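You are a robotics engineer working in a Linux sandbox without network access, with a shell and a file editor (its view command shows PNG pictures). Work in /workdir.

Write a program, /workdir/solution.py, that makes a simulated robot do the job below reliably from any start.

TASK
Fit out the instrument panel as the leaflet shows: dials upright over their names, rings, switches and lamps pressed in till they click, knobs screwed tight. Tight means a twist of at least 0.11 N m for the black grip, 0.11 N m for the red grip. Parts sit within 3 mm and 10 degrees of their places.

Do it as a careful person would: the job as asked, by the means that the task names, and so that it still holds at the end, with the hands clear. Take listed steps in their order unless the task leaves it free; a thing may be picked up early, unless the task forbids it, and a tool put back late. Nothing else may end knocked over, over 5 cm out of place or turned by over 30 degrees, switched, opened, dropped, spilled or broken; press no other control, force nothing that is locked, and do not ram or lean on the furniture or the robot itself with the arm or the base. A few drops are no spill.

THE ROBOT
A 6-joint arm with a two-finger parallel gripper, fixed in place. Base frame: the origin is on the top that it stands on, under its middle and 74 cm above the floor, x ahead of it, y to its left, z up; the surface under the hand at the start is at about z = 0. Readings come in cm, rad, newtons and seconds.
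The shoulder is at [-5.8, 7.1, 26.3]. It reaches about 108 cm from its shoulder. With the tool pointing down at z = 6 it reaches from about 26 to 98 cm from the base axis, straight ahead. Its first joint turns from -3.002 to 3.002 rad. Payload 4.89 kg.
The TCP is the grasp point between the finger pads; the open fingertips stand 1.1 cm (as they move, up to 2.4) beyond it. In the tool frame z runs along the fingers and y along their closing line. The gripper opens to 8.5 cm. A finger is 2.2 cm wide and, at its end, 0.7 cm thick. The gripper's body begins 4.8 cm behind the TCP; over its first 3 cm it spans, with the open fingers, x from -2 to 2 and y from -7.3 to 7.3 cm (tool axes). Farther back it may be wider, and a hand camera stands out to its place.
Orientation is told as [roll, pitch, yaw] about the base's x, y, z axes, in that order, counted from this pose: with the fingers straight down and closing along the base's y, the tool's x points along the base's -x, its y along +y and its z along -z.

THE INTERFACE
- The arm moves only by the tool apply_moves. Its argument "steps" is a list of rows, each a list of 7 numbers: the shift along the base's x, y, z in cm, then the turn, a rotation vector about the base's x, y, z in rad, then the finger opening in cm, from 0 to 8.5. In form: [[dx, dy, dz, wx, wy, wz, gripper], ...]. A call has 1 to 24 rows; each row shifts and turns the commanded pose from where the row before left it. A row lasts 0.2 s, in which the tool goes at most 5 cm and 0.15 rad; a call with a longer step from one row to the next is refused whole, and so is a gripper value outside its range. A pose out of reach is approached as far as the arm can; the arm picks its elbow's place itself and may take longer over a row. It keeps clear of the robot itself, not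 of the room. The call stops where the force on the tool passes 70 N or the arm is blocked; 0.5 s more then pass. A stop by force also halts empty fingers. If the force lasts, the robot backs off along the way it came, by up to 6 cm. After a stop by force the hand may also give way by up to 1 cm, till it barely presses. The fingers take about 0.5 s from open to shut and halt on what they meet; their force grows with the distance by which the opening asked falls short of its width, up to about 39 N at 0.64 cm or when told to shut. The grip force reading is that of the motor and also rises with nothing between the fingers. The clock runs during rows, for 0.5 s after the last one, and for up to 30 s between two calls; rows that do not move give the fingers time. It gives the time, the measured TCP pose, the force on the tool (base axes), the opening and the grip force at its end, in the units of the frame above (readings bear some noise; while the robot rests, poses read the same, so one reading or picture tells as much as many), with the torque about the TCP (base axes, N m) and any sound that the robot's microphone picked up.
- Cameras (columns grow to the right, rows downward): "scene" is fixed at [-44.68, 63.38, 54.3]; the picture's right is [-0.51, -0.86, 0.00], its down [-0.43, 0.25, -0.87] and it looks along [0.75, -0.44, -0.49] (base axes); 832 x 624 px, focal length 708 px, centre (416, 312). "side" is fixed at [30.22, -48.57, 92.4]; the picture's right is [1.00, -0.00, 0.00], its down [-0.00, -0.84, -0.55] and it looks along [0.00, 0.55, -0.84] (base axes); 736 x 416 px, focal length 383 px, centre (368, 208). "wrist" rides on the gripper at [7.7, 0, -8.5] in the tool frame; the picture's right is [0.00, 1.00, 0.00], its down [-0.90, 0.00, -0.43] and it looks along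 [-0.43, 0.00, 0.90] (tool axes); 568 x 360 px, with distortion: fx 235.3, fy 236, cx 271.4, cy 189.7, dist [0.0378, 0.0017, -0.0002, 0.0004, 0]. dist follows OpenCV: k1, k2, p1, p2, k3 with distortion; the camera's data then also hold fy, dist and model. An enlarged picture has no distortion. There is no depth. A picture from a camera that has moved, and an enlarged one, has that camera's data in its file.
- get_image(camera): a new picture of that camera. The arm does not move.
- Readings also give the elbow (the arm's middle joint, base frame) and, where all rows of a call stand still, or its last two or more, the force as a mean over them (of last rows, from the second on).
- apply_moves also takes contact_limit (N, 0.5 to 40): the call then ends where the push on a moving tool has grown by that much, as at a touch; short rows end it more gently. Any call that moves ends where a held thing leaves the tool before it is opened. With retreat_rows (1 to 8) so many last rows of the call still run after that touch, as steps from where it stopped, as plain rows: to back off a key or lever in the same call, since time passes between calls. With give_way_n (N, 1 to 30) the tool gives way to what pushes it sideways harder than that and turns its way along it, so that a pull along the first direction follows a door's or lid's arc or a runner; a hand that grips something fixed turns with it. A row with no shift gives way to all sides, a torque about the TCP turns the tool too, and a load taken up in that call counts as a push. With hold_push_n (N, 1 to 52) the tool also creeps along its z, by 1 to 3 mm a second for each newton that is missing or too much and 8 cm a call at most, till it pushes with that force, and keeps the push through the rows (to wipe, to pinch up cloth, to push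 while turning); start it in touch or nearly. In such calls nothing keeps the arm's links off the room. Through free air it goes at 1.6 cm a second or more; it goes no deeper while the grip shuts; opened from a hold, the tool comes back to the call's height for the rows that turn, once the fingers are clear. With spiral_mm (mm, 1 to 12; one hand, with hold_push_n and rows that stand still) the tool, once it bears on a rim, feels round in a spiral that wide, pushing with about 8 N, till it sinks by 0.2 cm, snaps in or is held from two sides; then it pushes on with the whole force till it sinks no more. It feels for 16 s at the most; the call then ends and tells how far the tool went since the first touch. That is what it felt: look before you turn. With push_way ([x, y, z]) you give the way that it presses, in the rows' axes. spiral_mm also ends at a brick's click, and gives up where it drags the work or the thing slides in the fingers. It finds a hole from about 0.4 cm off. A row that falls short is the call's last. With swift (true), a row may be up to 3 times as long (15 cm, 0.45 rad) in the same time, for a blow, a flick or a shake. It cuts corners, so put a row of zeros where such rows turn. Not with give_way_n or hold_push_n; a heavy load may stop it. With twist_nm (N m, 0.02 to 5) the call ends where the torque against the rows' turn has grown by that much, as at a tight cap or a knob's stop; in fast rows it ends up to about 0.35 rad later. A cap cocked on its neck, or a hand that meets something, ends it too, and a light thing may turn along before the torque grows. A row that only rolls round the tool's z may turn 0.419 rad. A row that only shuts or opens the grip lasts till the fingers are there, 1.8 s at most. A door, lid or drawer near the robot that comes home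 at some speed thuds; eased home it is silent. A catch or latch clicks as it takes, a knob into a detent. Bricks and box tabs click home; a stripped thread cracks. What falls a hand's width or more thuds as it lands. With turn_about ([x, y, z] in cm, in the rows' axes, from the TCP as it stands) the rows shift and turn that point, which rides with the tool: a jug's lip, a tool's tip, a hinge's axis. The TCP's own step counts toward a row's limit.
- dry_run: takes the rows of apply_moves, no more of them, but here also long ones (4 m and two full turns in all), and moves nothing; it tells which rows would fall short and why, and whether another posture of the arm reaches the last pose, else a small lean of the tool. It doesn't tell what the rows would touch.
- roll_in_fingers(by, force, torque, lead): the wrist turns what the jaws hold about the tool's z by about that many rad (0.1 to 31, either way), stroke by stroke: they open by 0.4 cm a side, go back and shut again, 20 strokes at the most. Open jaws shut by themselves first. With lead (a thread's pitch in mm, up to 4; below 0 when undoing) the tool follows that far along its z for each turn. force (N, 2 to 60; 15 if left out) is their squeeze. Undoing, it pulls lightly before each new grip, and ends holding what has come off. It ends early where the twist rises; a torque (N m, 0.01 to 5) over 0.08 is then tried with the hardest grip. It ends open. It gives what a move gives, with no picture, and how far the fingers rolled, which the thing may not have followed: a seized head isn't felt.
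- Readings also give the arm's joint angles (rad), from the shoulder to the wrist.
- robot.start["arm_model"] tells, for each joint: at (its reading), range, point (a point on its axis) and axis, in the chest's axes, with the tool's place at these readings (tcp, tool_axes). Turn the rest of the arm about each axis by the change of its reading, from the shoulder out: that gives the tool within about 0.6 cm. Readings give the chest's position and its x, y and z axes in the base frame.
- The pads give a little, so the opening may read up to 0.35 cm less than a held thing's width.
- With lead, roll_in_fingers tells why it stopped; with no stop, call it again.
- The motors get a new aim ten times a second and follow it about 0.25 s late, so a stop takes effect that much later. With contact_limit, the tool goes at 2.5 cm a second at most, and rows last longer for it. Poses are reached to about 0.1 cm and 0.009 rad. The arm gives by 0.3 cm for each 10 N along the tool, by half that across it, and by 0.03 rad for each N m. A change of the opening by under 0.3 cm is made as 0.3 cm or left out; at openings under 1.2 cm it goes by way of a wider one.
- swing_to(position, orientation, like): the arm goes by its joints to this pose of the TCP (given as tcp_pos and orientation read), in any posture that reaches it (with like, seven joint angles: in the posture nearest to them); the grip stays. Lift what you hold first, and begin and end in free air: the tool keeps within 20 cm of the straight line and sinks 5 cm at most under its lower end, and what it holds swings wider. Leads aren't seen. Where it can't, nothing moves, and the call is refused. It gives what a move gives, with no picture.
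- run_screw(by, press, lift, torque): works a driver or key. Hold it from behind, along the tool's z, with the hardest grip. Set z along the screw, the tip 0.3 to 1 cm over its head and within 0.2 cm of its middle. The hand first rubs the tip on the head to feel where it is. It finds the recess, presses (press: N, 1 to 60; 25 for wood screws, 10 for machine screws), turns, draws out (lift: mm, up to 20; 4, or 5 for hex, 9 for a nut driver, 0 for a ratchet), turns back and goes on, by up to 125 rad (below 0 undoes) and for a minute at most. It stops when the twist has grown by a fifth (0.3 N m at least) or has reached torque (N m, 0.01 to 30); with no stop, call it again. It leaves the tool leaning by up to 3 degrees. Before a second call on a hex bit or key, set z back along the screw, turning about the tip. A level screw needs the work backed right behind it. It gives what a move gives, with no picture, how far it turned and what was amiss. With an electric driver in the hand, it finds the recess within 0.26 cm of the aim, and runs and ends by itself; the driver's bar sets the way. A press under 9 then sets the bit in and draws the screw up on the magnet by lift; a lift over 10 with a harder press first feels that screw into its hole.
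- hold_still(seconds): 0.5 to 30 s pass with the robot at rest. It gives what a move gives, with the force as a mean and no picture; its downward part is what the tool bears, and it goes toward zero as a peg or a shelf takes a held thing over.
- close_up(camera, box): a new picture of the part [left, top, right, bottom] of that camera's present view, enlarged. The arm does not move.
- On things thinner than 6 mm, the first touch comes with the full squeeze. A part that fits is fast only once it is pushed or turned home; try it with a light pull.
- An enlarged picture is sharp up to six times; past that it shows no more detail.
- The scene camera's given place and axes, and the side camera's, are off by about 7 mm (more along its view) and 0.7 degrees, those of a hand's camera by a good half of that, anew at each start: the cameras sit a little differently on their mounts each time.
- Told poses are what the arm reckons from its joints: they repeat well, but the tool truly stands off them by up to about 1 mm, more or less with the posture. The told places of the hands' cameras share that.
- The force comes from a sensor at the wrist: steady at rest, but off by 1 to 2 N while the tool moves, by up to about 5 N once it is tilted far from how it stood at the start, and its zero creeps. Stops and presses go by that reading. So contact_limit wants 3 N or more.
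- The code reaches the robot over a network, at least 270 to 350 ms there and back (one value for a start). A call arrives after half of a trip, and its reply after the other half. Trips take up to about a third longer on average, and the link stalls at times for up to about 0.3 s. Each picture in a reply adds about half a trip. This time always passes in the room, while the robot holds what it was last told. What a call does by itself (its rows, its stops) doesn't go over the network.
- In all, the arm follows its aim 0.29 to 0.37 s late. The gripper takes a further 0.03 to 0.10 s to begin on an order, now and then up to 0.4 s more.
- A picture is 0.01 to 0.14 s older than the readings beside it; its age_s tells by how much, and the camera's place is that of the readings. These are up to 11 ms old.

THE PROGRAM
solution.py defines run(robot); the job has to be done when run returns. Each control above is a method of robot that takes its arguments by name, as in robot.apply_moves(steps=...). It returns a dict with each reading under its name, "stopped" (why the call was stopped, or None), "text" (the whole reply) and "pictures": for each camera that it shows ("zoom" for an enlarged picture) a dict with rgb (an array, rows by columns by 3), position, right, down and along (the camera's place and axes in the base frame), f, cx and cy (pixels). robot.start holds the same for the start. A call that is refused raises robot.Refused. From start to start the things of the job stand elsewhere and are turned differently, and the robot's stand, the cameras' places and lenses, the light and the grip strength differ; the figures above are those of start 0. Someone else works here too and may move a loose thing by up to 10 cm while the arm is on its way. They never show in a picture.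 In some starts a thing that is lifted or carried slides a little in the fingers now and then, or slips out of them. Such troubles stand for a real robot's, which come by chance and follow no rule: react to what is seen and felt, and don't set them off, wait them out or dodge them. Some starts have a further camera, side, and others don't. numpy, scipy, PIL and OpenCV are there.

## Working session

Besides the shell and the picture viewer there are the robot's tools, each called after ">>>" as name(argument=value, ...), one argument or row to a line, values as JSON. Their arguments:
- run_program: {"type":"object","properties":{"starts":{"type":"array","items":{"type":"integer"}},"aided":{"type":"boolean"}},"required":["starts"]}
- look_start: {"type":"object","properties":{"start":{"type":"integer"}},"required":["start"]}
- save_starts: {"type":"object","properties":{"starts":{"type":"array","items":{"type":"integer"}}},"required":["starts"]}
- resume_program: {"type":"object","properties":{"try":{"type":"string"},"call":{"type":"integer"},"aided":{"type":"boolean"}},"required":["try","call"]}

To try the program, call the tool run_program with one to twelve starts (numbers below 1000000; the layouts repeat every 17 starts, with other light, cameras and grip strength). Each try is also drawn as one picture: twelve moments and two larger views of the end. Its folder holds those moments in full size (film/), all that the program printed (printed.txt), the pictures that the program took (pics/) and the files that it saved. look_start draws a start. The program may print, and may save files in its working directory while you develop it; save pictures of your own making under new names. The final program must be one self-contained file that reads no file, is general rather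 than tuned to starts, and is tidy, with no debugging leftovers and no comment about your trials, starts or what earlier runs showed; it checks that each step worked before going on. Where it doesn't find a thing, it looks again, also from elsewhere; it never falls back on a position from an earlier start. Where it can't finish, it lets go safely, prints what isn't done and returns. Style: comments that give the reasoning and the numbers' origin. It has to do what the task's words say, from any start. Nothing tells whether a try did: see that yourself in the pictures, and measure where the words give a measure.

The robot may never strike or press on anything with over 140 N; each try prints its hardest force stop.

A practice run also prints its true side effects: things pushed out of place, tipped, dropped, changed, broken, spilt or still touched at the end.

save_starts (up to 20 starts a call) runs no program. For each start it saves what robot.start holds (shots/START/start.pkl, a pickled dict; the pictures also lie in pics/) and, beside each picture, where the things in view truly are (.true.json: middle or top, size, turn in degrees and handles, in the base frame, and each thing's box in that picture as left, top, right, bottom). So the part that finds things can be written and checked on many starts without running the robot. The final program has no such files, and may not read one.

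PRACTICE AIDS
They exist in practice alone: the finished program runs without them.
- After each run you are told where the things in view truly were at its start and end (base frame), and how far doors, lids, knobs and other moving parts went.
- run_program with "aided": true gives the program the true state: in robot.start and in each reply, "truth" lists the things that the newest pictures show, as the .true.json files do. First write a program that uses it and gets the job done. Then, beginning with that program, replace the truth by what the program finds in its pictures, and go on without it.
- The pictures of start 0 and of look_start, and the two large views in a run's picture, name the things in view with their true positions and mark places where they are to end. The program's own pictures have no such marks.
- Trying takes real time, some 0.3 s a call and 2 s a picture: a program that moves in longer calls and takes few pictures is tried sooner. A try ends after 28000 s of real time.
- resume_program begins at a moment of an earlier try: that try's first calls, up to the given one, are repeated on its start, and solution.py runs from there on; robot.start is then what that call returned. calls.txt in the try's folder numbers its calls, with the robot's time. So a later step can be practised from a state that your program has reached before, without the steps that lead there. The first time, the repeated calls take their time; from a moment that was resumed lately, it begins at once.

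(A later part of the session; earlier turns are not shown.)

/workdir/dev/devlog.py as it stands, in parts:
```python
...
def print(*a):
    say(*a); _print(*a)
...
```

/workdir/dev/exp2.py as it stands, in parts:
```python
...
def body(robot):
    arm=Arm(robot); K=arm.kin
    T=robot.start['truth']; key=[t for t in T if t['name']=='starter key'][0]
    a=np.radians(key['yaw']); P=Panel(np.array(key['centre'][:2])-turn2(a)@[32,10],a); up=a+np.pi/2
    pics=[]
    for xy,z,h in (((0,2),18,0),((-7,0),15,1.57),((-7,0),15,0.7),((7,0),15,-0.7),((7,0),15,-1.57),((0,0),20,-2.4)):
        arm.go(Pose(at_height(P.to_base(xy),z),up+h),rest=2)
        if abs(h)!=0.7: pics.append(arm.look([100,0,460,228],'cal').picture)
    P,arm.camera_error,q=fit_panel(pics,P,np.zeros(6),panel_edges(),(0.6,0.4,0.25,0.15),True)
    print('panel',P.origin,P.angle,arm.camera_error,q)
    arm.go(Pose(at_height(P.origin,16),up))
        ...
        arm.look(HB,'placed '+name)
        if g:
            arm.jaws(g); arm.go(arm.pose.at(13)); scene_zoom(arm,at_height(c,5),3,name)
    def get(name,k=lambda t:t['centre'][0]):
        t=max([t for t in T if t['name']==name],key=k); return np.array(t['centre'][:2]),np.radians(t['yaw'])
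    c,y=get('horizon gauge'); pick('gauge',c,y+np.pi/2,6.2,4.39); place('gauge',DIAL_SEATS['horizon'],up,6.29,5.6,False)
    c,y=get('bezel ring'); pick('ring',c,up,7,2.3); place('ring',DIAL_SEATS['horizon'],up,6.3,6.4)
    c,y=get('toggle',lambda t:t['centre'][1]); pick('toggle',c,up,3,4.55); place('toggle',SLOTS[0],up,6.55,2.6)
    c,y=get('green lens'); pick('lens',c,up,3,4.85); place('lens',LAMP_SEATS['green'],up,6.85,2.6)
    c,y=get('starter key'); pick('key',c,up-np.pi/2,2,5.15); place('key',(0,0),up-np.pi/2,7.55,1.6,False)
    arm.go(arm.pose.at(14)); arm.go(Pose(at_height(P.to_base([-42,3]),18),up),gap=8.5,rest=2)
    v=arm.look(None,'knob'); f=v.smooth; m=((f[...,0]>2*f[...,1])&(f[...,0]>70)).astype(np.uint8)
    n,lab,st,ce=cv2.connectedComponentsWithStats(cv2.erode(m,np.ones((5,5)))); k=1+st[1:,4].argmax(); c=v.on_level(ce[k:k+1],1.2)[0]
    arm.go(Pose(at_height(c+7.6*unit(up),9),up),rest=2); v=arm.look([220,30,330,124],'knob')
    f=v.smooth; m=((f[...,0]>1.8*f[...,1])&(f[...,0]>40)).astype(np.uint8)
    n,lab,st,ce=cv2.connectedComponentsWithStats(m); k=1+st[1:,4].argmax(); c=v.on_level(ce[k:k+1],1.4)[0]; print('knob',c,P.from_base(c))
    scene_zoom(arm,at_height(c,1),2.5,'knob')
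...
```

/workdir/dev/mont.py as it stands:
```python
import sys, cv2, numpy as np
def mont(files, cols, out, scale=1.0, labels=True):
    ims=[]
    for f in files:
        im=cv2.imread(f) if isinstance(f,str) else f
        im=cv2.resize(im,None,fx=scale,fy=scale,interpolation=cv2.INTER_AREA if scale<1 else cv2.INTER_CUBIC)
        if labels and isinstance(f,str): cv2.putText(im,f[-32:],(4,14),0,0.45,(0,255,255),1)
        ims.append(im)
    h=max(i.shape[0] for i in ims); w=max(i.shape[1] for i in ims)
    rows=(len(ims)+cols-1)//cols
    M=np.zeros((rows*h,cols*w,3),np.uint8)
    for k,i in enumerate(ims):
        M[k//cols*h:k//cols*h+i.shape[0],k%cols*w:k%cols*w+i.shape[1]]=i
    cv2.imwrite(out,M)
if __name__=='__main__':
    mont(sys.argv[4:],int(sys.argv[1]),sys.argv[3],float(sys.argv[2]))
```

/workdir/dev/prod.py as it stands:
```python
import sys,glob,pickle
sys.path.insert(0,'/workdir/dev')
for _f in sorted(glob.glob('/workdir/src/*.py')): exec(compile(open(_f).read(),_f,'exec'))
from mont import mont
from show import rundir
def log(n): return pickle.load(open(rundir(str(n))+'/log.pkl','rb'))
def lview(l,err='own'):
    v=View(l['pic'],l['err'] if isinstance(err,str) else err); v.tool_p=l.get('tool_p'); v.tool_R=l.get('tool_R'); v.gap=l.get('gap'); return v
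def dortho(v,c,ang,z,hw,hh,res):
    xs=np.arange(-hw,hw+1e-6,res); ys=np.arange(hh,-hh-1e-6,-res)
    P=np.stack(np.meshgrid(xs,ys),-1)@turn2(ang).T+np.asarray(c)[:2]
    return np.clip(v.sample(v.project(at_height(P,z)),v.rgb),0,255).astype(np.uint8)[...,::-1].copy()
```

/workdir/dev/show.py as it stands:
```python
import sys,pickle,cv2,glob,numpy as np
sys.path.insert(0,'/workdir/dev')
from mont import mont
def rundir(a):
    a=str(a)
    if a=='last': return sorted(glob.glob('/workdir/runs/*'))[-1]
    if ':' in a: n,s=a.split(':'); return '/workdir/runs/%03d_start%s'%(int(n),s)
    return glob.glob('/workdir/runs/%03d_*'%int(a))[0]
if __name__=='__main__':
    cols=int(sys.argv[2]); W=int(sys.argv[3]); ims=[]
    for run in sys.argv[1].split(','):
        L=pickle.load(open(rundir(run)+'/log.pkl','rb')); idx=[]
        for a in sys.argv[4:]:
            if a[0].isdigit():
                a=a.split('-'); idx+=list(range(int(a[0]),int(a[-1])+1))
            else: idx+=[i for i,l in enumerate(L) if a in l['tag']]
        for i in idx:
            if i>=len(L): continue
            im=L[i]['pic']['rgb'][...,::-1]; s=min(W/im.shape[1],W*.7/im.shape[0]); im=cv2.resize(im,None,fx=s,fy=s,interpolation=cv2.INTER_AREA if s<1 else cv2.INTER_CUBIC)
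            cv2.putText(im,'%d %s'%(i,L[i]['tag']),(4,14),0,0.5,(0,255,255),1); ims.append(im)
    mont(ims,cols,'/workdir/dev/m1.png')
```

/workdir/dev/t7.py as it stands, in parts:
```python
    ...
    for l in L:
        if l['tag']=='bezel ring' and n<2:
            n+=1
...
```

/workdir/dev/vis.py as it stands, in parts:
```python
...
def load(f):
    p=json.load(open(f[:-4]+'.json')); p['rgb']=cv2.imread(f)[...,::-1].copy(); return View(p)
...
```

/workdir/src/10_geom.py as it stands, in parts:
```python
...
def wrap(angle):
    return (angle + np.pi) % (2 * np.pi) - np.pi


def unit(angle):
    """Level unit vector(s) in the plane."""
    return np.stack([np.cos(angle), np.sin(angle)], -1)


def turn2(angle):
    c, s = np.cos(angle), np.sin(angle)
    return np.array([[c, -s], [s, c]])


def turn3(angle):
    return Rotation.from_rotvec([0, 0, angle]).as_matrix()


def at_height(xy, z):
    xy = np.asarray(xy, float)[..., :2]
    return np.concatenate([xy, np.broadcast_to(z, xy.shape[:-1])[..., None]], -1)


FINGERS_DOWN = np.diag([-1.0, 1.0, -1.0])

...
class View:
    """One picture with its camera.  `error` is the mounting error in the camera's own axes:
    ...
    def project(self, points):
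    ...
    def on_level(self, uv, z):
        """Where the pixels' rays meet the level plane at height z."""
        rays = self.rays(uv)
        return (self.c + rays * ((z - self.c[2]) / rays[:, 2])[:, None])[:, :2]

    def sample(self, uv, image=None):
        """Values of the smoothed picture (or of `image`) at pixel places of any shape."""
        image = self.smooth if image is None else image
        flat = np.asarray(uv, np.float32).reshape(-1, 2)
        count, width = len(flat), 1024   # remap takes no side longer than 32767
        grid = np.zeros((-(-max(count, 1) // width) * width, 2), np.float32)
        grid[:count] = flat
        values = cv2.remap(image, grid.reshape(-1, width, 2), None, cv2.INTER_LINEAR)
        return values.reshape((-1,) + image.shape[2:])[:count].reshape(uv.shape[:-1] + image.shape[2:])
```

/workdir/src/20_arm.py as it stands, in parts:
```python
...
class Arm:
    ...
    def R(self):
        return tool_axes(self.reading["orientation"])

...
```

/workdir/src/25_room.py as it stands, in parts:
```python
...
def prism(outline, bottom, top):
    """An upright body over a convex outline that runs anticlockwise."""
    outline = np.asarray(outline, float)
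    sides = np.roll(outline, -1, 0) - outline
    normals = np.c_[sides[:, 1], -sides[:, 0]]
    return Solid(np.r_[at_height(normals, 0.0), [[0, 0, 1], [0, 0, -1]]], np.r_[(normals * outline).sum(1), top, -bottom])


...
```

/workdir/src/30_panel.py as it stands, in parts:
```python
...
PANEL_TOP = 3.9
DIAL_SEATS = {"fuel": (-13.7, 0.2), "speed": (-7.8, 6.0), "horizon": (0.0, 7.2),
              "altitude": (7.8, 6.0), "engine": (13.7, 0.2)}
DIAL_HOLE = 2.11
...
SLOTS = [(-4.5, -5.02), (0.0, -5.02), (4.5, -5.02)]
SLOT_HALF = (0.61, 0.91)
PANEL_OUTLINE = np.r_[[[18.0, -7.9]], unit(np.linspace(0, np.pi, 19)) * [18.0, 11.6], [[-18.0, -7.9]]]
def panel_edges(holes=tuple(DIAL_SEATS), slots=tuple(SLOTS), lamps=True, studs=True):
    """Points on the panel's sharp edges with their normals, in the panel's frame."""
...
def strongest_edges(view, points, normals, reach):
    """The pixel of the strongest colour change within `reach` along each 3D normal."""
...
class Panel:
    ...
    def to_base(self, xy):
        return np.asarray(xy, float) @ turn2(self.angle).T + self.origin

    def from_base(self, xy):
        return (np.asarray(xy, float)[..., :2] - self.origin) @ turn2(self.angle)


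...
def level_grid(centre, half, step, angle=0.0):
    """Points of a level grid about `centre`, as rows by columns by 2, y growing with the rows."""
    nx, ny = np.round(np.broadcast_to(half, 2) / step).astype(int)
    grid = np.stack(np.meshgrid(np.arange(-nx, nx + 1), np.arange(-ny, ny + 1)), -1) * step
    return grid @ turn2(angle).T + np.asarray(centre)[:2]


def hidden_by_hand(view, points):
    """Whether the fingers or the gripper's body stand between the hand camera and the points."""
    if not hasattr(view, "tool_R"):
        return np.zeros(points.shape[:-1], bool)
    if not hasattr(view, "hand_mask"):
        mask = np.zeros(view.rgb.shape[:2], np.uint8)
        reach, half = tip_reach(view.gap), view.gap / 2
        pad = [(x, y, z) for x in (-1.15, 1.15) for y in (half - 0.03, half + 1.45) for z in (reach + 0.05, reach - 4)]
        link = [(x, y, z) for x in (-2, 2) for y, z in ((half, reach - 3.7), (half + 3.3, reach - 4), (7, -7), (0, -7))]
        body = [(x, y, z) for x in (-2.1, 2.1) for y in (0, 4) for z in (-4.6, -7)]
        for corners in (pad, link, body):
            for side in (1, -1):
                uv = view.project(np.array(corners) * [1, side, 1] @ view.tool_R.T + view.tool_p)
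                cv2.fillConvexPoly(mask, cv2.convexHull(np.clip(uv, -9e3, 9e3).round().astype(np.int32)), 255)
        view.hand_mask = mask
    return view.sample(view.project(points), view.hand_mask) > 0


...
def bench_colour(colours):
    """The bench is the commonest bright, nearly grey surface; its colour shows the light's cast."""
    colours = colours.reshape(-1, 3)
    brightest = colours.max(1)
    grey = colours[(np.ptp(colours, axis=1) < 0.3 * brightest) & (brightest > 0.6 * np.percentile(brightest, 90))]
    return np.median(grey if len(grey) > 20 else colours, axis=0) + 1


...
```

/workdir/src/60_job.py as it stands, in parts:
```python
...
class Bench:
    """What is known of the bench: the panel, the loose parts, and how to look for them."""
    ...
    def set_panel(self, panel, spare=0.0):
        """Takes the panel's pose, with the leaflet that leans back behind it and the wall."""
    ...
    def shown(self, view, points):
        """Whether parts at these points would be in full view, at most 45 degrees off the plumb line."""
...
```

View /workdir/dev/m1.png

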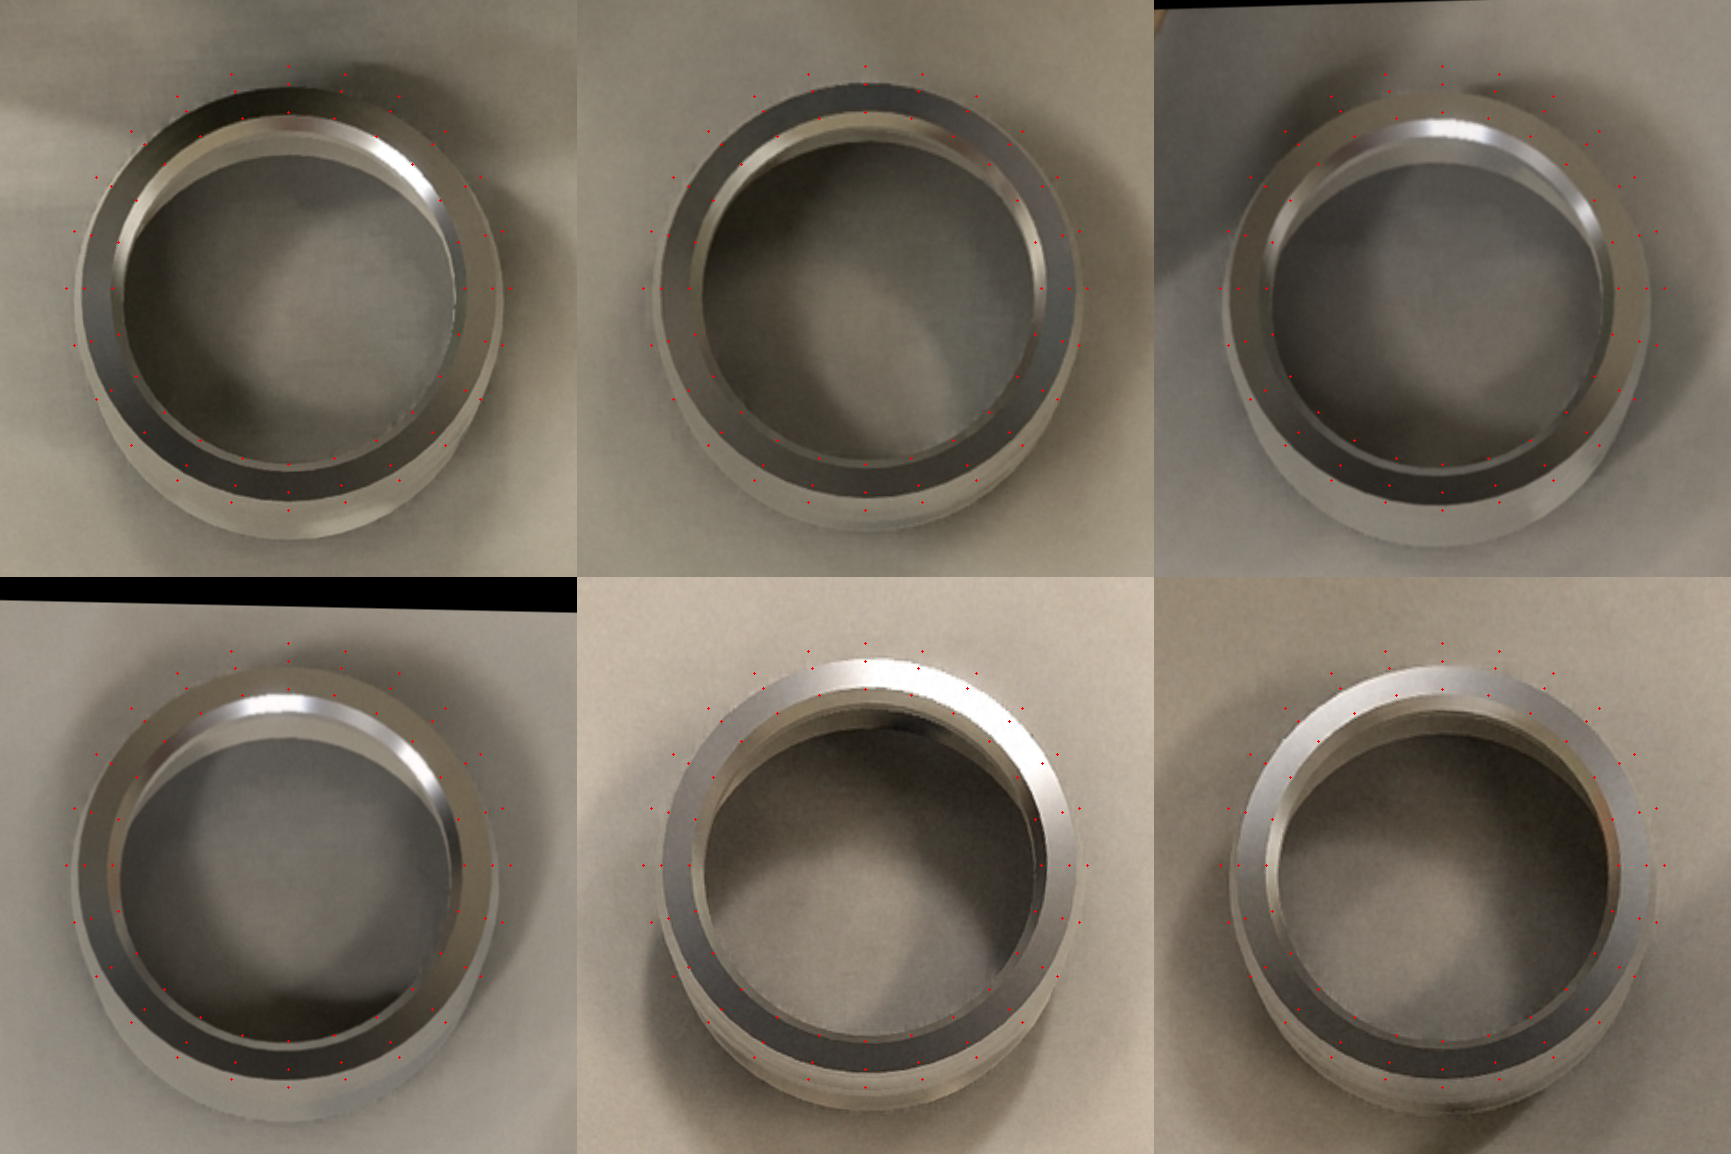

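```bash
cd /workdir && cat > src/40_parts.py <<'EOF'


# ---------------------------------------------------------------------------------------------
# The parts, and how to find them in a picture
# ---------------------------------------------------------------------------------------------

def turned(profile):
    """Points on a body of revolution, from (radius, height) pairs."""
    return np.concatenate([at_height(r * unit(np.arange(24) * np.pi / 12), z) for r, z in profile])


def slab(profile, half_y):
    """Corners of an upright plate, from (half width along x, height) pairs."""
    return np.array([(sx * x, sy * half_y, z) for x, z in profile for sx in (-1, 1) for sy in (-1, 1)])


# The parts' shapes where they stand at first, measured from pictures; heights from the bench.
# Toggles, lenses and the key stand in racks 2 cm high, with their stems sunk in them.
GAUGE_TOP, RING_TOP, RACK_TOP = 3.4, 1.5, 2.0
SHAPES = {
    "gauge": turned([(2.05, 0.0), (2.4, 2.1), (2.4, GAUGE_TOP)]),
    "ring": turned([(2.77, 0.0), (2.77, 1.2), (2.59, RING_TOP)]),
    "toggle": slab([(0.85, RACK_TOP), (0.85, 2.9)], 1.2),
    "lens": turned([(0.87, 2.4), (0.87, 3.05), (0.8, 3.38), (0.62, 3.66), (0.33, 3.85)]),
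    "key": slab([(0.5, RACK_TOP), (1.2, 2.7), (1.2, 3.9), (0.5, 4.6)], 0.3),
    "knob": turned([(1.3, 0.0), (1.3, 1.3), (1.05, 1.65), (0.55, 1.87)]),
}
GAUGES = [name + " gauge" for name in DIAL_SEATS]
COLOURED = ["toggle", "red lens", "green lens", "red knob", "black knob", "starter key"]


class Part:
    def __init__(self, name, xy, angle=0.0, score=0.0):
        self.name, self.xy, self.angle, self.score = name, np.array(xy, float), float(angle), float(score)
        self.kind = name.split()[-1]

    @property
    def points(self):
        return SHAPES[self.kind] @ turn3(self.angle).T + at_height(self.xy, 0.0)

    @property
    def radius(self):
        return np.linalg.norm(SHAPES[self.kind][:, :2], axis=1).max()

    @property
    def middle(self):
        heights = SHAPES[self.kind][:, 2]
        return at_height(self.xy, (heights.min() + heights.max()) / 2)


def pixel_size(view, point):
    """How many cm a pixel spans at a point."""
    return float((point - view.c) @ view.R[:, 2] / view.f[0])


def plan_view(view, centre, half, step, z, blur):
    """The level plane at height z as seen from straight above, blurred to about `blur` cm."""
    image = view.sample(view.project(at_height(level_grid(centre, half, step), z)))
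    more = blur ** 2 - (1.1 * pixel_size(view, at_height(centre, z))) ** 2
    return cv2.GaussianBlur(image, (0, 0), np.sqrt(more) / step) if more > 0 else image


def summits(score, floor, apart):
    """Indices of the local maxima over `floor`, highest first."""
    top = cv2.dilate(score, np.ones((2 * apart + 1,) * 2, np.uint8))
    found = np.argwhere((score >= top) & (score > floor))
    return [tuple(index) for index in found[np.argsort(-score[tuple(found.T)])]]


# --- Dials: their faces are matched against drawings, in polar coordinates -------------------

FACE_RADII, FACE_ANGLES = np.arange(0.2, 2.36, 0.1), np.arange(120) * np.pi / 60
FACE_POINTS = FACE_RADII[:, None, None] * unit(FACE_ANGLES)
FACE_BLUR = 0.11


def draw_face(name):
    """A dial's face at 50 px a cm, upright, y growing with the rows; sizes measured from pictures."""
    black, white = (30, 30, 30), (215, 212, 200)
    image = np.full((261, 261, 3), black, np.uint8)

    def fill(points, colour):
        cv2.fillPoly(image, [np.round((np.array(points) * 50 + 130) * 16).astype(np.int32)], colour, cv2.LINE_AA, 4)

    def band(inner, outer, first, last, colour):
        around = unit(np.radians(90 - np.linspace(first, last, 60)))    # degrees clockwise from up
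        fill(np.r_[inner * around, outer * around[::-1]], colour)

    def bar(half, y, thick, colour):
        fill([(-half, y - thick / 2), (half, y - thick / 2), (half, y + thick / 2), (-half, y + thick / 2)], colour)

    ink, needle = white, None
    if name == "horizon":
        band(0, 2.23, -90, 90, (65, 135, 195))
        band(0, 2.23, 90, 270, (120, 68, 38))
        for half, y, thick in ((2.23, 0, 0.07), (0.33, 0.4, 0.04), (0.5, 0.8, 0.04), (0.33, -0.4, 0.04)):
            bar(half, y, thick, white)
        bar(1.1, -0.04, 0.12, (220, 140, 30))
    elif name == "altitude":
        ink, needle = black, 0
        band(0, 2.23, -180, 180, white)
        for tick in range(0, 360, 18):
            band(1.47, 1.97, tick - 1.2, tick + 1.2, black)
    else:
        colour, span, ticks, needle = {"fuel": ((220, 175, 30), 81, 5, 35), "speed": ((45, 155, 70), 135, 11, -50),
                                       "engine": ((205, 45, 40), 135, 11, 55)}[name]
        band(1.5, 1.92, -span, span, colour)
        for tick in np.linspace(-span, span, ticks):
            band(1.45, 1.95, tick - 1.3, tick + 1.3, white)
    if needle is not None:
        fill(np.array([(0, 1.6), (0.13, 0), (0, -0.35), (-0.13, 0)]) @ turn2(-np.radians(needle)).T, ink)
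        band(0, 0.2, -180, 180, (120, 120, 120))
    # Once blurred, the name is a bar about half ink; longer names are set smaller.
    behind = image[80, 130].astype(float)
    bar(0.9, -0.97, 1.95 / len(name) + 0.02, tuple((behind + 0.45 * (np.array(ink) - behind)).tolist()))
    return image


def face_spectrum(polar):
    """Brightness and two colour differences, the latter counted double, without their means and
    scaled to length one (so that glare and shade drop out); then the spectrum round the circle."""
    r, g, b = np.moveaxis(polar, -1, 0)
    values = np.stack([(r + g + b) / 3, r - g, g - b], -3)
    values = (values - values.mean((-1, -2), keepdims=True)) * np.sqrt(FACE_RADII)[:, None]
    values /= np.sqrt((values ** 2).sum((-1, -2, -3), keepdims=True)) + 1e-6
    return np.fft.rfft(values, axis=-1)


FACES = np.array([face_spectrum(sample(cv2.GaussianBlur(draw_face(name).astype(np.float32), (0, 0), 50 * FACE_BLUR),
                                       FACE_POINTS * 50 + 130)) for name in DIAL_SEATS])


def fit_gauge(view, xy, z=GAUGE_TOP, reach=0.45):
    """The dial that best matches the picture near xy; its score is a correlation, up to 1."""
    image = plan_view(view, xy, 3.4, 0.05, z, FACE_BLUR)
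    shift = np.zeros(2)
    for step in reach / np.array([2.0, 5.0, 15.0]):
        shifts = level_grid(shift, 2 * step, step).reshape(-1, 2)
        seen = face_spectrum(sample(image, (shifts[:, None, None] + FACE_POINTS + 3.4) / 0.05))
        match = np.fft.irfft(np.einsum("scrk,fcrk->sfk", seen, FACES.conj()), axis=-1)
        index, face, turn = np.unravel_index(match.argmax(), match.shape)
        shift = shifts[index]
    before, top, after = match[index, face].take([turn - 1, turn, turn + 1], mode="wrap")
    turn += 0.5 * (before - after) / (before - 2 * top + after - 1e-9)
    return Part(GAUGES[face], xy + shift, turn * FACE_ANGLES[1], top)


# --- Rings: chrome mirrors its surroundings, so only the direction of its edges is reliable --

def edge_field(image, step, faint):
    """Edge directions as complex numbers of double angle, whose size nears 1 where the
    brightness changes by much more than the share `faint` per cm."""
    logs = np.log(image.mean(-1) + 12)
    dy, dx = np.gradient(logs, step)
    slope = dx + 1j * dy
    return slope ** 2 / (abs(slope) ** 2 + faint ** 2)


def roundness(field, step, inner, outer):
    """How well the edges in a band round each point run along circles about it, from -1 to 1."""
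    offsets = level_grid((0, 0), outer, step) @ [1, 1j]
    band = (abs(offsets) >= inner) & (abs(offsets) <= outer)
    kernel = band * np.exp(2j * np.angle(offsets)) / band.sum()
    return sum(cv2.filter2D(np.ascontiguousarray(a, np.float32), -1, np.ascontiguousarray(b, np.float32),
                            borderType=cv2.BORDER_CONSTANT)
               for a, b in ((field.real, kernel.real), (field.imag, kernel.imag)))


def fit_ring(view, xy, z=RING_TOP, reach=0.6):
    """The ring near xy, by the two edges of its flat top; the score tells how round they are."""
    image = plan_view(view, xy, 3.8, 0.04, z, 0.05)
    field = edge_field(image, 0.04, 0.5)
    angles = np.arange(72) * np.pi / 36
    pair = np.dstack([field.real, field.imag]).astype(np.float32)
    dy, dx = np.gradient(np.log(image.mean(-1) + 12))
    slopes = np.dstack([dx, dy]).astype(np.float32)
    shift = np.zeros(2)
    for step in reach / np.array([8.0, 40.0]):
        shifts = level_grid(shift, 8 * step, step).reshape(-1, 2)
        uv = (shifts[:, None, None] + np.array([2.22, 2.59])[:, None, None] * unit(angles) + 3.8) / 0.04
        values = sample(slopes, uv)
        across, along = (values * unit(angles)).sum(-1), (values * unit(angles + np.pi / 2)).sum(-1)
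        shift = shifts[(np.sqrt(abs(across)) - np.sqrt(abs(along))).mean((1, 2)).argmax()]
    radial = (sample(pair, (shift + np.arange(2.0, 2.81, 0.05)[:, None, None] * unit(angles) + 3.8) / 0.04)
              * unit(2 * angles)).sum(-1)
    # The worst third of the way round counts as much as the whole, so that an arc is no ring.
    thirds = np.convolve(np.tile(radial.mean(0), 2), np.ones(24) / 24, "valid")
    return Part("bezel ring", xy + shift, 0.0, (thirds.min() + thirds.mean()) / 2)


# --- Plain-coloured parts: their outline is fitted to where their colour ends ----------------

def tint(name, colours):
    """How strongly colours (with the bench's as 1, 1, 1) are those of a part; its usual
    surroundings, bench or wood, lie about 1 lower."""
    r, g, b = np.moveaxis(np.log(colours + 0.06), -1, 0)
    if name.startswith("red"):
        return (r - g - 0.7 * np.maximum(g - b, 0)) / 0.8
    if name.startswith("green"):
        return (g - np.maximum(r, b)) / 0.6
    if name == "starter key":
        return (r - g - 1.5 * np.maximum(0.3 - (g - b), 0)) / 0.35
    return -np.maximum(np.maximum(r, g), b) / 0.9


def outline(view, points, count=48):
    """Evenly spread pixels on the outline of a convex body, and the outward normals there."""
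    hull = cv2.convexHull(view.project(points).astype(np.float32))[:, 0].astype(float)
    sides = np.roll(hull, -1, 0) - hull
    ends = np.cumsum(np.linalg.norm(sides, axis=1))
    along = (np.arange(count) + 0.5) * ends[-1] / count
    side = np.searchsorted(ends, along)
    ways = sides[side] / np.linalg.norm(sides[side], axis=1, keepdims=True)
    return hull[side] + sides[side] - ways * (ends[side] - along)[:, None], ways[:, ::-1] * [1, -1]


def fit_outline(view, part, white, reach=0.7, turns=(0.0,), rise=0.0):
    """Shifts and turns a part till its colour is inside the outline and not outside."""
    feature = tint(part.name, view.smooth / white).astype(np.float32)
    up = np.array([0.0, 0.0, rise])
    pixel = pixel_size(view, part.middle + up)
    for step, widths, spread in ((reach / 4, (0.2, 0.35), turns), (reach / 12, (0.08, 0.16), (-0.1, 0, 0.1)),
                                 (reach / 36, (0.04, 0.08, 0.16), (-0.06, -0.03, 0, 0.03, 0.06))):
        places = level_grid(part.xy, 4 * step, step).reshape(-1, 2)
        shifts = view.project(at_height(places, part.middle[2] + rise)) - view.project(part.middle + up)
        widths = np.maximum(np.array(widths) / pixel, np.arange(len(widths)) * 0.6 + 1.2)[:, None, None]
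        trials = []
        for turn in spread if part.kind in ("toggle", "key") else (0.0,):
            uv, normals = outline(view, Part(part.name, part.xy, part.angle + turn).points + up)
            inside, outside = (sample(feature, shifts[:, None, None] + uv + side * widths * normals) for side in (-1, 1))
            scores = np.tanh(1.5 * (inside - outside)).mean((1, 2))
            trials.append(Part(part.name, places[scores.argmax()], part.angle + turn, scores.max()))
        part = max(trials, key=lambda trial: trial.score)
    uv, _ = outline(view, part.points + up)
    part.tint = np.median(sample(feature, uv + np.array([0.2, 0.45, 0.7])[:, None, None] * (uv.mean(0) - uv)))
    return part
EOF
python3 - <<'EOF'
import re
s=open('/workdir/src/10_geom.py').read()
old=s[s.index("    def sample(self, uv, image=None):"):]
new='''    def sample(self, uv):
        return sample(self.smooth, uv)
'''
s=s.replace(old,new)
s=s.replace('''FINGERS_DOWN = np.diag''','''def sample(image, uv):
    """An image's values at pixel places of any shape; zero outside it."""
    flat = np.asarray(uv, np.float32).reshape(-1, 2)
    count, width = len(flat), 1024   # remap takes no side longer than 32767
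    grid = np.zeros((-(-max(count, 1) // width) * width, 2), np.float32)
    grid[:count] = flat
    values = cv2.remap(image, grid.reshape(-1, width, 2), None, cv2.INTER_LINEAR)
    return values.reshape((-1,) + image.shape[2:])[:count].reshape(uv.shape[:-1] + image.shape[2:])


FINGERS_DOWN = np.diag''')
open('/workdir/src/10_geom.py','w').write(s)
s=open('/workdir/src/30_panel.py').read()
s=s.replace("view.sample(view.project(points), view.hand_mask)","sample(view.hand_mask, view.project(points))")
open('/workdir/src/30_panel.py','w').write(s)
s=open('/workdir/dev/prod.py').read()
s=s.replace("v.sample(v.project(at_height(P,z)),v.rgb)","sample(v.rgb,v.project(at_height(P,z)))")
s+='''
def extra(n): return pickle.load(open(rundir(str(n))+'/extra.pkl','rb'))
def white_of(L): return np.median([bench_colour(l['pic']['rgb'][::4,::4].astype(float)) for l in L if l['tag']=='look_around'],axis=0)
def draw_part(im,v,p,col=(0,255,255),rise=0):
    uv,_=outline(v,p.points+[0,0,rise],40)
    for q in uv: cv2.circle(im,tuple(np.round(q*16).astype(int).tolist()),12,col,-1,cv2.LINE_AA,4)
'''
open('/workdir/dev/prod.py','w').write(s)
EOF
cat > dev/t8.py <<'EOF'
from prod import *
import time
ims=[]; rng=np.random.default_rng(0)
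for run in sys.argv[1].split(','):
    L=log(run); W=white_of(L); print(run,W)
    for l in L:
        if l['tag'] in ('look_around','measure_panel'): continue
        v=lview(l); c=[t for t in l['truth'] if t['name']==l['tag']]
        if not c: continue
        t=min(c,key=lambda t:np.linalg.norm(t['centre'][:2]-l['tool_p'][:2]))
        c=np.array(t['centre'][:2]); g=c+rng.uniform(-.3,.3,2); t0=time.time(); a=np.radians(t['yaw'])
        if 'gauge' in l['tag']: p=fit_gauge(v,g)
        elif 'ring' in l['tag']: p=fit_ring(v,g); a=0
        else:
            p=fit_outline(v,Part(l['tag'],g,a+0.1),W,turns=np.arange(-6,6)*np.pi/12)
            im=v.rgb[...,::-1].copy(); draw_part(im,v,p); ims.append(im)
        d=c-v.c[:2]; e=(p.xy-c)@turn2(np.arctan2(d[1],d[0]))
        print('%-15s %-15s sc %.2f err far %.2f side %.2f ang %.1f  tint %.2f %.2fs'%(l['tag'],p.name,p.score,*e,np.degrees(wrap(p.angle-a)),getattr(p,'tint',0),time.time()-t0))
mont(ims,4,'dev/m1.png',0.8)
EOF
python3 dev/t8.py 11:13,11:8,11:3
```

```text
11:13 [169.5 161.5 146.5]
altitude gauge  altitude gauge  sc 0.89 err far 0.07 side -0.03 ang -0.6  tint 0.00 0.03s
toggle          toggle          sc 0.67 err far 0.00 side 0.00 ang 0.0  tint 1.01 0.03s
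horizon gauge   horizon gauge   sc 0.96 err far -0.06 side 0.02 ang 0.5  tint 0.00 0.02s
engine gauge    engine gauge    sc 0.88 err far -0.09 side 0.07 ang 0.4  tint 0.00 0.01s
fuel gauge      fuel gauge      sc 0.91 err far -0.09 side 0.05 ang 0.8  tint 0.00 0.01s
speed gauge     speed gauge     sc 0.86 err far -0.10 side 0.03 ang 0.2  tint 0.00 0.01s
bezel ring      bezel ring      sc 0.45 err far -0.03 side 0.00 ang 0.0  tint 0.00 0.01s
bezel ring      bezel ring      sc 0.45 err far 0.01 side -0.03 ang 0.0  tint 0.00 0.01s
green lens      green lens      sc 0.83 err far -0.09 side 0.01 ang 5.7  tint 1.05 0.01s
starter key     starter key     sc 0.87 err far -0.02 side 0.02 ang 0.0  tint 1.76 0.02s
bezel ring      bezel ring      sc 0.46 err far -0.03 side -0.04 ang 0.0  tint 0.00 0.01s
red lens        red lens        sc 0.77 err far -0.09 side 0.05 ang 5.7  tint 1.10 0.01s
bezel ring      bezel ring      sc 0.45 err far -0.05 side -0.00 ang 0.0  tint 0.00 0.01s
11:8 [162.5 154.  143. ]
altitude gauge  altitude gauge  sc 0.93 err far -0.02 side 0.02 ang 0.5  tint 0.00 0.01s
toggle          toggle          sc 0.72 err far 0.05 side -0.03 ang -0.1  tint 1.52 0.02s
engine gauge    engine gauge    sc 0.94 err far -0.09 side -0.07 ang 0.2  tint 0.00 0.01s
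fuel gauge      fuel gauge      sc 0.95 err far -0.08 side -0.02 ang -0.4  tint 0.00 0.01s
horizon gauge   horizon gauge   sc 0.97 err far -0.07 side -0.05 ang 0.6  tint 0.00 0.01s
bezel ring      bezel ring      sc 0.38 err far -0.08 side 0.07 ang 0.0  tint 0.00 0.01s
bezel ring      bezel ring      sc 0.43 err far -0.06 side 0.04 ang 0.0  tint 0.00 0.01s
green lens      green lens      sc 0.86 err far -0.08 side 0.06 ang 5.7  tint 1.08 0.01s
starter key     starter key     sc 0.86 err far -0.04 side 0.09 ang 0.0  tint 1.73 0.01s
bezel ring      bezel ring      sc 0.46 err far -0.03 side 0.03 ang 0.0  tint 0.00 0.01s
bezel ring      bezel ring      sc 0.44 err far -0.06 side -0.00 ang 0.0  tint 0.00 0.01s
red lens        red lens        sc 0.83 err far -0.04 side -0.07 ang 5.7  tint 1.26 0.01s
bezel ring      bezel ring      sc 0.42 err far -0.07 side -0.04 ang 0.0  tint 0.00 0.01s
11:3 [167.5 156.  142. ]
engine gauge    engine gauge    sc 0.91 err far -0.02 side 0.06 ang -0.1  tint 0.00 0.01s
horizon gauge   horizon gauge   sc 0.95 err far -0.02 side 0.00 ang -0.6  tint 0.00 0.01s
speed gauge     speed gauge     sc 0.88 err far -0.12 side 0.06 ang -0.2  tint 0.00 0.01s
fuel gauge      fuel gauge      sc 0.93 err far -0.05 side 0.07 ang -0.2  tint 0.00 0.01s
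bezel ring      bezel ring      sc 0.45 err far 0.03 side -0.05 ang 0.0  tint 0.00 0.01s
bezel ring      bezel ring      sc 0.40 err far -0.04 side 0.00 ang 0.0  tint 0.00 0.01s
green lens      green lens      sc 0.86 err far -0.10 side -0.07 ang 5.7  tint 1.07 0.01s
bezel ring      bezel ring      sc 0.41 err far -0.14 side 0.03 ang 0.0  tint 0.00 0.01s
bezel ring      bezel ring      sc 0.41 err far -0.16 side 0.02 ang 0.0  tint 0.00 0.01s
starter key     starter key     sc 0.87 err far -0.07 side 0.04 ang 0.0  tint 1.74 0.02s
red lens        red lens        sc 0.82 err far -0.08 side 0.05 ang 5.7  tint 1.23 0.01s
bezel ring      bezel ring      sc 0.38 err far -0.12 side 0.01 ang 0.0  tint 0.00 0.01s
```

View /workdir/dev/m1.png

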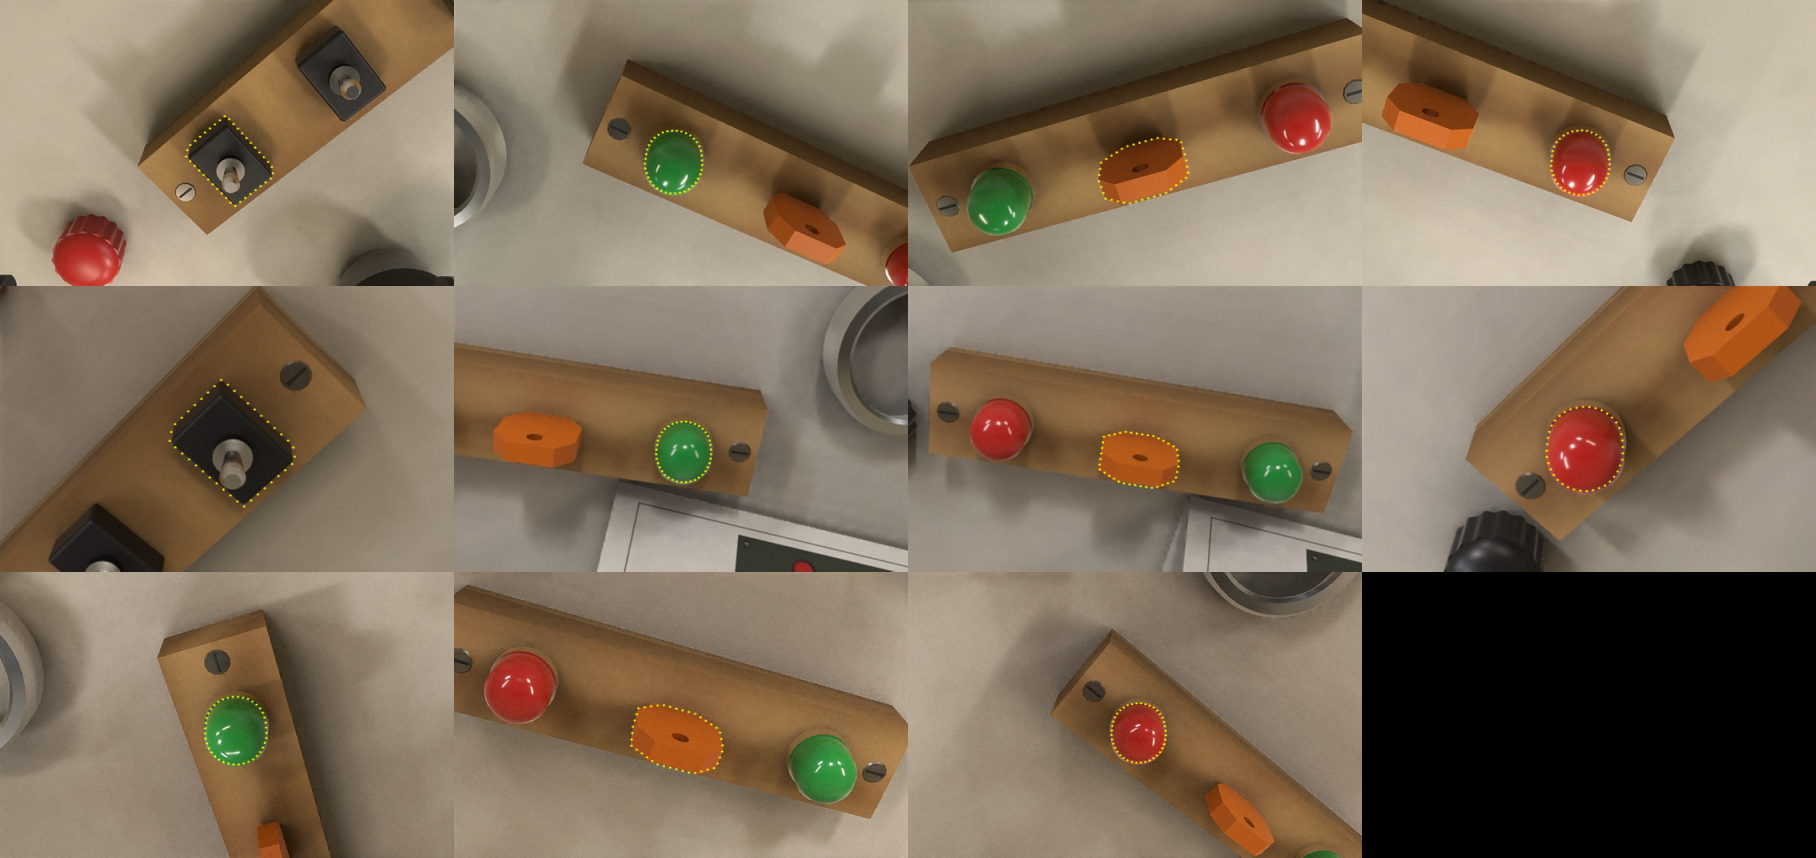

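```bash
cd /workdir && cat > dev/t9.py <<'EOF'
from prod import *
names=['dial %s'%n for n in DIAL_SEATS]+['lampR o','lampR i','lampG o','lampG i','studB','studR','slot0','slot1','slot2']
sizes=[32]*11+[20]*3
grp=np.repeat(np.arange(14),sizes)
for run in sys.argv[1].split(','):
    L=log(run); o,a=extra(run)['panel']; P=Panel(o,a); err=L[-1]['err']
    pics=[l['pic'] for l in L if l['tag']=='measure_panel'][1:]
    pts,nrm=panel_edges(); found=[]
    for p in pics:
        uv,good=strongest_edges(View(p,err),at_height(P.to_base(pts),PANEL_TOP),at_height(nrm@turn2(a).T,0.),0.15); found.append((p,uv[good],good))
    def res(y):
        Q=Panel(y[:2],y[2]); g=y[9:].reshape(14,3)
        return np.concatenate([((Q.from_base(View(p,y[3:9]).on_level(uv,PANEL_TOP))-pts[good]-g[grp[good],:2])*nrm[good]).sum(1)-g[grp[good],2] for p,uv,good in found]+[y[9:]*0.02,y[3:9]*0.03/np.array([.4]*3+[.007]*3)])
    y=least_squares(res,np.r_[o,a,err,np.zeros(42)],loss='cauchy',f_scale=0.03,x_scale='jac').x
    v=View(pics[0],err); v2=View(pics[0],y[3:9])
    print(run,'cam shift vs before',(v2.c-v.c).round(3),'rot',(y[6:9]-err[3:]).round(4),'rms',np.median(abs(res(y))).round(4))
    print(' | '.join('%s %.2f %.2f r%.2f'%(n[-8:],*g) for n,g in zip(names,y[9:].reshape(14,3))))
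EOF
python3 dev/t9.py 11:13,11:8,11:3
```

```text
11:13 cam shift vs before [-0.013  0.005  0.072] rot [ 0.0002 -0.0001 -0.0002] rms 0.0119
ial fuel -0.03 0.01 r-0.00 | al speed -0.03 0.01 r0.00 |  horizon -0.00 0.02 r0.00 | altitude 0.03 0.02 r0.01 | l engine 0.03 0.00 r-0.00 | lampR o -0.02 -0.00 r0.00 | lampR i -0.02 -0.00 r-0.00 | lampG o 0.02 -0.00 r-0.01 | lampG i 0.01 -0.00 r0.01 | studB -0.03 -0.02 r-0.01 | studR 0.04 -0.03 r0.00 | slot0 -0.00 -0.00 r0.03 | slot1 -0.00 -0.00 r0.03 | slot2 0.00 -0.00 r0.03
11:8 cam shift vs before [0.002 0.004 0.006] rot [ 0.0002 -0.0002  0.0008] rms 0.0113
ial fuel -0.00 -0.04 r-0.00 | al speed -0.03 -0.02 r-0.01 |  horizon -0.03 0.00 r-0.00 | altitude -0.02 0.03 r0.00 | l engine -0.01 0.05 r-0.00 | lampR o -0.00 -0.02 r0.01 | lampR i -0.00 -0.02 r-0.01 | lampG o 0.00 0.01 r-0.01 | lampG i 0.00 0.01 r0.00 | studB 0.01 -0.04 r-0.02 | studR 0.03 0.03 r0.01 | slot0 0.02 -0.01 r0.02 | slot1 0.02 0.01 r0.02 | slot2 0.01 0.02 r0.02
11:3 cam shift vs before [-0.011 -0.003  0.017] rot [0.0003 0.0002 0.0009] rms 0.0092
ial fuel -0.01 0.04 r-0.00 | al speed 0.02 0.02 r-0.00 |  horizon 0.02 -0.00 r-0.00 | altitude 0.02 -0.03 r-0.00 | l engine -0.00 -0.04 r-0.01 | lampR o -0.00 0.01 r-0.00 | lampR i -0.00 0.01 r0.00 | lampG o 0.01 -0.01 r-0.01 | lampG i 0.01 -0.01 r0.01 | studB -0.03 0.02 r-0.01 | studR 0.00 -0.03 r-0.00 | slot0 -0.01 0.02 r0.04 | slot1 -0.01 0.01 r0.03 | slot2 -0.02 -0.00 r0.03
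```

```bash
cd /workdir && python3 - <<'EOF'
s=open('src/40_parts.py').read()
s=s.replace("GAUGE_TOP, RING_TOP, RACK_TOP = 3.4, 1.5, 2.0","GAUGE_FACE, RING_TOP, RACK_TOP = 3.27, 1.4, 2.0")
s=s.replace("(2.4, GAUGE_TOP)]","(2.4, 3.4)]").replace("z=GAUGE_TOP","z=GAUGE_FACE")
s=s.replace("[(0.87, 2.4), (0.87, 3.05), (0.8, 3.38), (0.62, 3.66), (0.33, 3.85)]","[(0.87, 2.3), (0.87, 2.9), (0.8, 3.23), (0.62, 3.51), (0.33, 3.7)]")
s+='''

# --- All parts in a picture ------------------------------------------------------------------

def apart(view, part, others):
    """Whether a part's place in the picture is not already taken by one of the others."""
    here = tuple(view.project(part.middle).tolist())
    return all(cv2.pointPolygonTest(outline(view, other.points)[0].astype(np.float32), here, False) < 0
               and np.linalg.norm(other.xy - part.xy) > 0.7 * (other.radius + part.radius) for other in others)


def find_parts(view, white, usable, angle):
    """The loose parts in a picture.  `usable` tells which 3D points the picture shows on the open
    bench; toggles and the key, which look alike from two sides, get the turn nearest `angle`."""
    rays = view.rays(level_grid(view.size / 2, view.size / 2, 20.0).reshape(-1, 2))
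    ground = view.c[:2] + rays[:, :2] * (view.c[2] / np.maximum(-rays[:, 2], 0.55))[:, None]
    centre, half, step = (ground.min(0) + ground.max(0)) / 2, np.ptp(ground, axis=0) / 2 + 2, 0.125
    grid = level_grid(centre, half, step)

    def places(score, floor, z):
        xy = np.array([grid[index] for index in summits(score, floor, 8)]).reshape(-1, 2)
        return xy[usable(at_height(xy, z))][:14] if len(xy) else xy

    found = []

    def keep(trials):
        for part in sorted(trials, key=lambda part: -part.score):
            if part.score > SURE[part.kind] and apart(view, part, found):
                found.append(part)

    field = edge_field(plan_view(view, centre, half, step, GAUGE_FACE, 0.12), step, 0.8)
    score = np.maximum(roundness(field, step, 1.4, 2.5), roundness(field, step, 2.05, 2.55))
    keep(fit_gauge(view, xy, reach=0.7) for xy in places(score, 0.15, GAUGE_FACE))
    field = edge_field(plan_view(view, centre, half, step, RING_TOP, 0.12), step, 0.4)
    keep(fit_ring(view, xy) for xy in places(roundness(field, step, 2.0, 2.8), 0.2, RING_TOP))
    trials = []
    for name in COLOURED:
        model = Part(name, centre, angle)
        z, blur = model.middle[2], 0.6 * model.radius / step
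        feature = tint(name, plan_view(view, centre, half, step, z, 0.12) / white).astype(np.float32)
        score = cv2.GaussianBlur(feature, (0, 0), blur) - cv2.GaussianBlur(feature, (0, 0), 2 * blur)
        for xy in places(score, 0.1, z):
            if apart(view, Part(name, xy), found):
                part = fit_outline(view, Part(name, xy, angle), white, turns=np.arange(-6, 6) * np.pi / 12)
                if part.tint > TINT_FLOOR[name]:
                    trials.append(part)
    keep(trials)
    return found


SURE = {"gauge": 0.55, "ring": 0.2, "toggle": 0.3, "lens": 0.4, "key": 0.4, "knob": 0.4}
TINT_FLOOR = {"toggle": 0.5, "red lens": 0.5, "green lens": 0.4, "red knob": 0.5, "black knob": 0.5, "starter key": 1.0}
'''
open('src/40_parts.py','w').write(s)
s=open('src/30_panel.py').read()
s=s.replace("SLOT_HALF = (0.61, 0.91)","SLOT_HALF = (0.64, 0.94)")
open('src/30_panel.py','w').write(s)
EOF
cat > dev/t10.py <<'EOF'
from prod import *
import time,collections
class FakeMover: pass
stats=collections.defaultdict(list); ims=[]
for run in sys.argv[1].split(','):
    L=log(run); W=white_of(L); o,a=extra(run)['panel']; P=Panel(o,a)
    B=Bench.__new__(Bench); B.mover=FakeMover(); B.kin=FakeMover(); B.kin.bearing=lambda p:0; B.set_panel(P)
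    B.mover.solids=B.mover.solids+[prism(P.to_base(PANEL_OUTLINE),0,PANEL_TOP)]
    T={}
    for l in L:
        for t in l['truth'] or []: T[(t['name'],tuple(np.round(t['centre'])))]=t
    T=list(T.values())
    for i,l in enumerate(L):
        if l['tag']!='look_around': continue
        v=lview(l); t0=time.time()
        def usable(p):
            return B.shown(v,p)&(abs(P.from_base(p)-[0,-8])<[62,30]).all(-1)
        F=find_parts(v,W,usable,a); dt=time.time()-t0
        im=v.rgb[...,::-1].copy(); bad=False
        for p in F:
            m=[t for t in T if t['name']==p.name and np.linalg.norm(t['centre'][:2]-p.xy)<1]
            ok=bool(m) or ('knob' in p.name)
            stats[p.name,ok].append((p.score,getattr(p,'tint',0),np.linalg.norm(m[0]['centre'][:2]-p.xy) if m else 0))
            draw_part(im,v,p,(0,255,255) if ok else (255,0,255))
            if not ok or 'knob' in p.name: cv2.putText(im,'%s %.2f %.1f'%(p.name[:8],p.score,getattr(p,'tint',0)),tuple(v.project(p.middle).astype(int).tolist()),0,0.45,(255,0,255),1)
            if not ok or ('knob' in p.name and p.score<0.65): bad=True
        for t in T:
            c=np.array(t['centre'])
            if usable(c[None])[0] and not any(p.name==t['name'] and np.linalg.norm(p.xy-c[:2])<1 for p in F):
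                stats[t['name'],'miss'].append((0,0,0)); bad=True; cv2.circle(im,tuple(v.project(c).astype(int).tolist()),25,(0,0,255),1)
        cv2.putText(im,'%s %d'%(run,i),(4,14),0,0.5,(0,255,255),1)
        if bad: ims.append(im)
print('dt',dt)
for k in sorted(stats,key=str):
    s=np.array(stats[k]); print(k,len(s),'score',np.percentile(s[:,0],[0,10,50,100]).round(2),'tint',np.percentile(s[:,1],[0,50,100]).round(2),'err max %.2f'%s[:,2].max())
print(len(ims))
if ims: mont(ims[:12],3,'dev/m1.png')
EOF
python3 dev/t10.py 11:13,11:8,11:3
```

```text
dt 0.6083545684814453
('altitude gauge', True) 6 score [0.83 0.84 0.88 0.96] tint [0. 0. 0.] err max 0.20
('bezel ring', 'miss') 1 score [0. 0. 0. 0.] tint [0. 0. 0.] err max 0.00
('bezel ring', False) 8 score [0.22 0.22 0.23 0.27] tint [0. 0. 0.] err max 0.00
('bezel ring', True) 35 score [0.23 0.31 0.37 0.59] tint [0. 0. 0.] err max 0.35
('black knob', True) 8 score [0.48 0.51 0.86 0.92] tint [0.93 1.28 1.45] err max 0.00
('engine gauge', True) 6 score [0.57 0.72 0.88 0.95] tint [0. 0. 0.] err max 0.12
('fuel gauge', 'miss') 1 score [0. 0. 0. 0.] tint [0. 0. 0.] err max 0.00
('fuel gauge', True) 7 score [0.89 0.9  0.94 0.96] tint [0. 0. 0.] err max 0.13
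('green lens', True) 6 score [0.86 0.88 0.9  0.93] tint [0.85 0.94 1.01] err max 0.19
('horizon gauge', 'miss') 1 score [0. 0. 0. 0.] tint [0. 0. 0.] err max 0.00
('horizon gauge', True) 8 score [0.88 0.92 0.95 0.97] tint [0. 0. 0.] err max 0.13
('red knob', True) 2 score [0.87 0.87 0.87 0.87] tint [1.23 1.25 1.27] err max 0.00
('red lens', 'miss') 3 score [0. 0. 0. 0.] tint [0. 0. 0.] err max 0.00
('red lens', True) 4 score [0.79 0.8  0.84 0.88] tint [1.08 1.11 1.15] err max 0.20
('speed gauge', 'miss') 2 score [0. 0. 0. 0.] tint [0. 0. 0.] err max 0.00
('speed gauge', True) 6 score [0.65 0.71 0.82 0.92] tint [0. 0. 0.] err max 0.19
('starter key', False) 7 score [0.86 0.87 0.88 0.96] tint [1.64 1.82 2.54] err max 0.00
('starter key', True) 6 score [0.76 0.77 0.8  0.89] tint [1.57 1.64 1.75] err max 0.13
('toggle', 'miss') 10 score [0. 0. 0. 0.] tint [0. 0. 0.] err max 0.00
('toggle', False) 22 score [0.3  0.32 0.4  0.57] tint [0.51 0.94 1.55] err max 0.00
('toggle', True) 14 score [0.72 0.73 0.77 0.83] tint [1.15 1.45 1.62] err max 0.11
14
```

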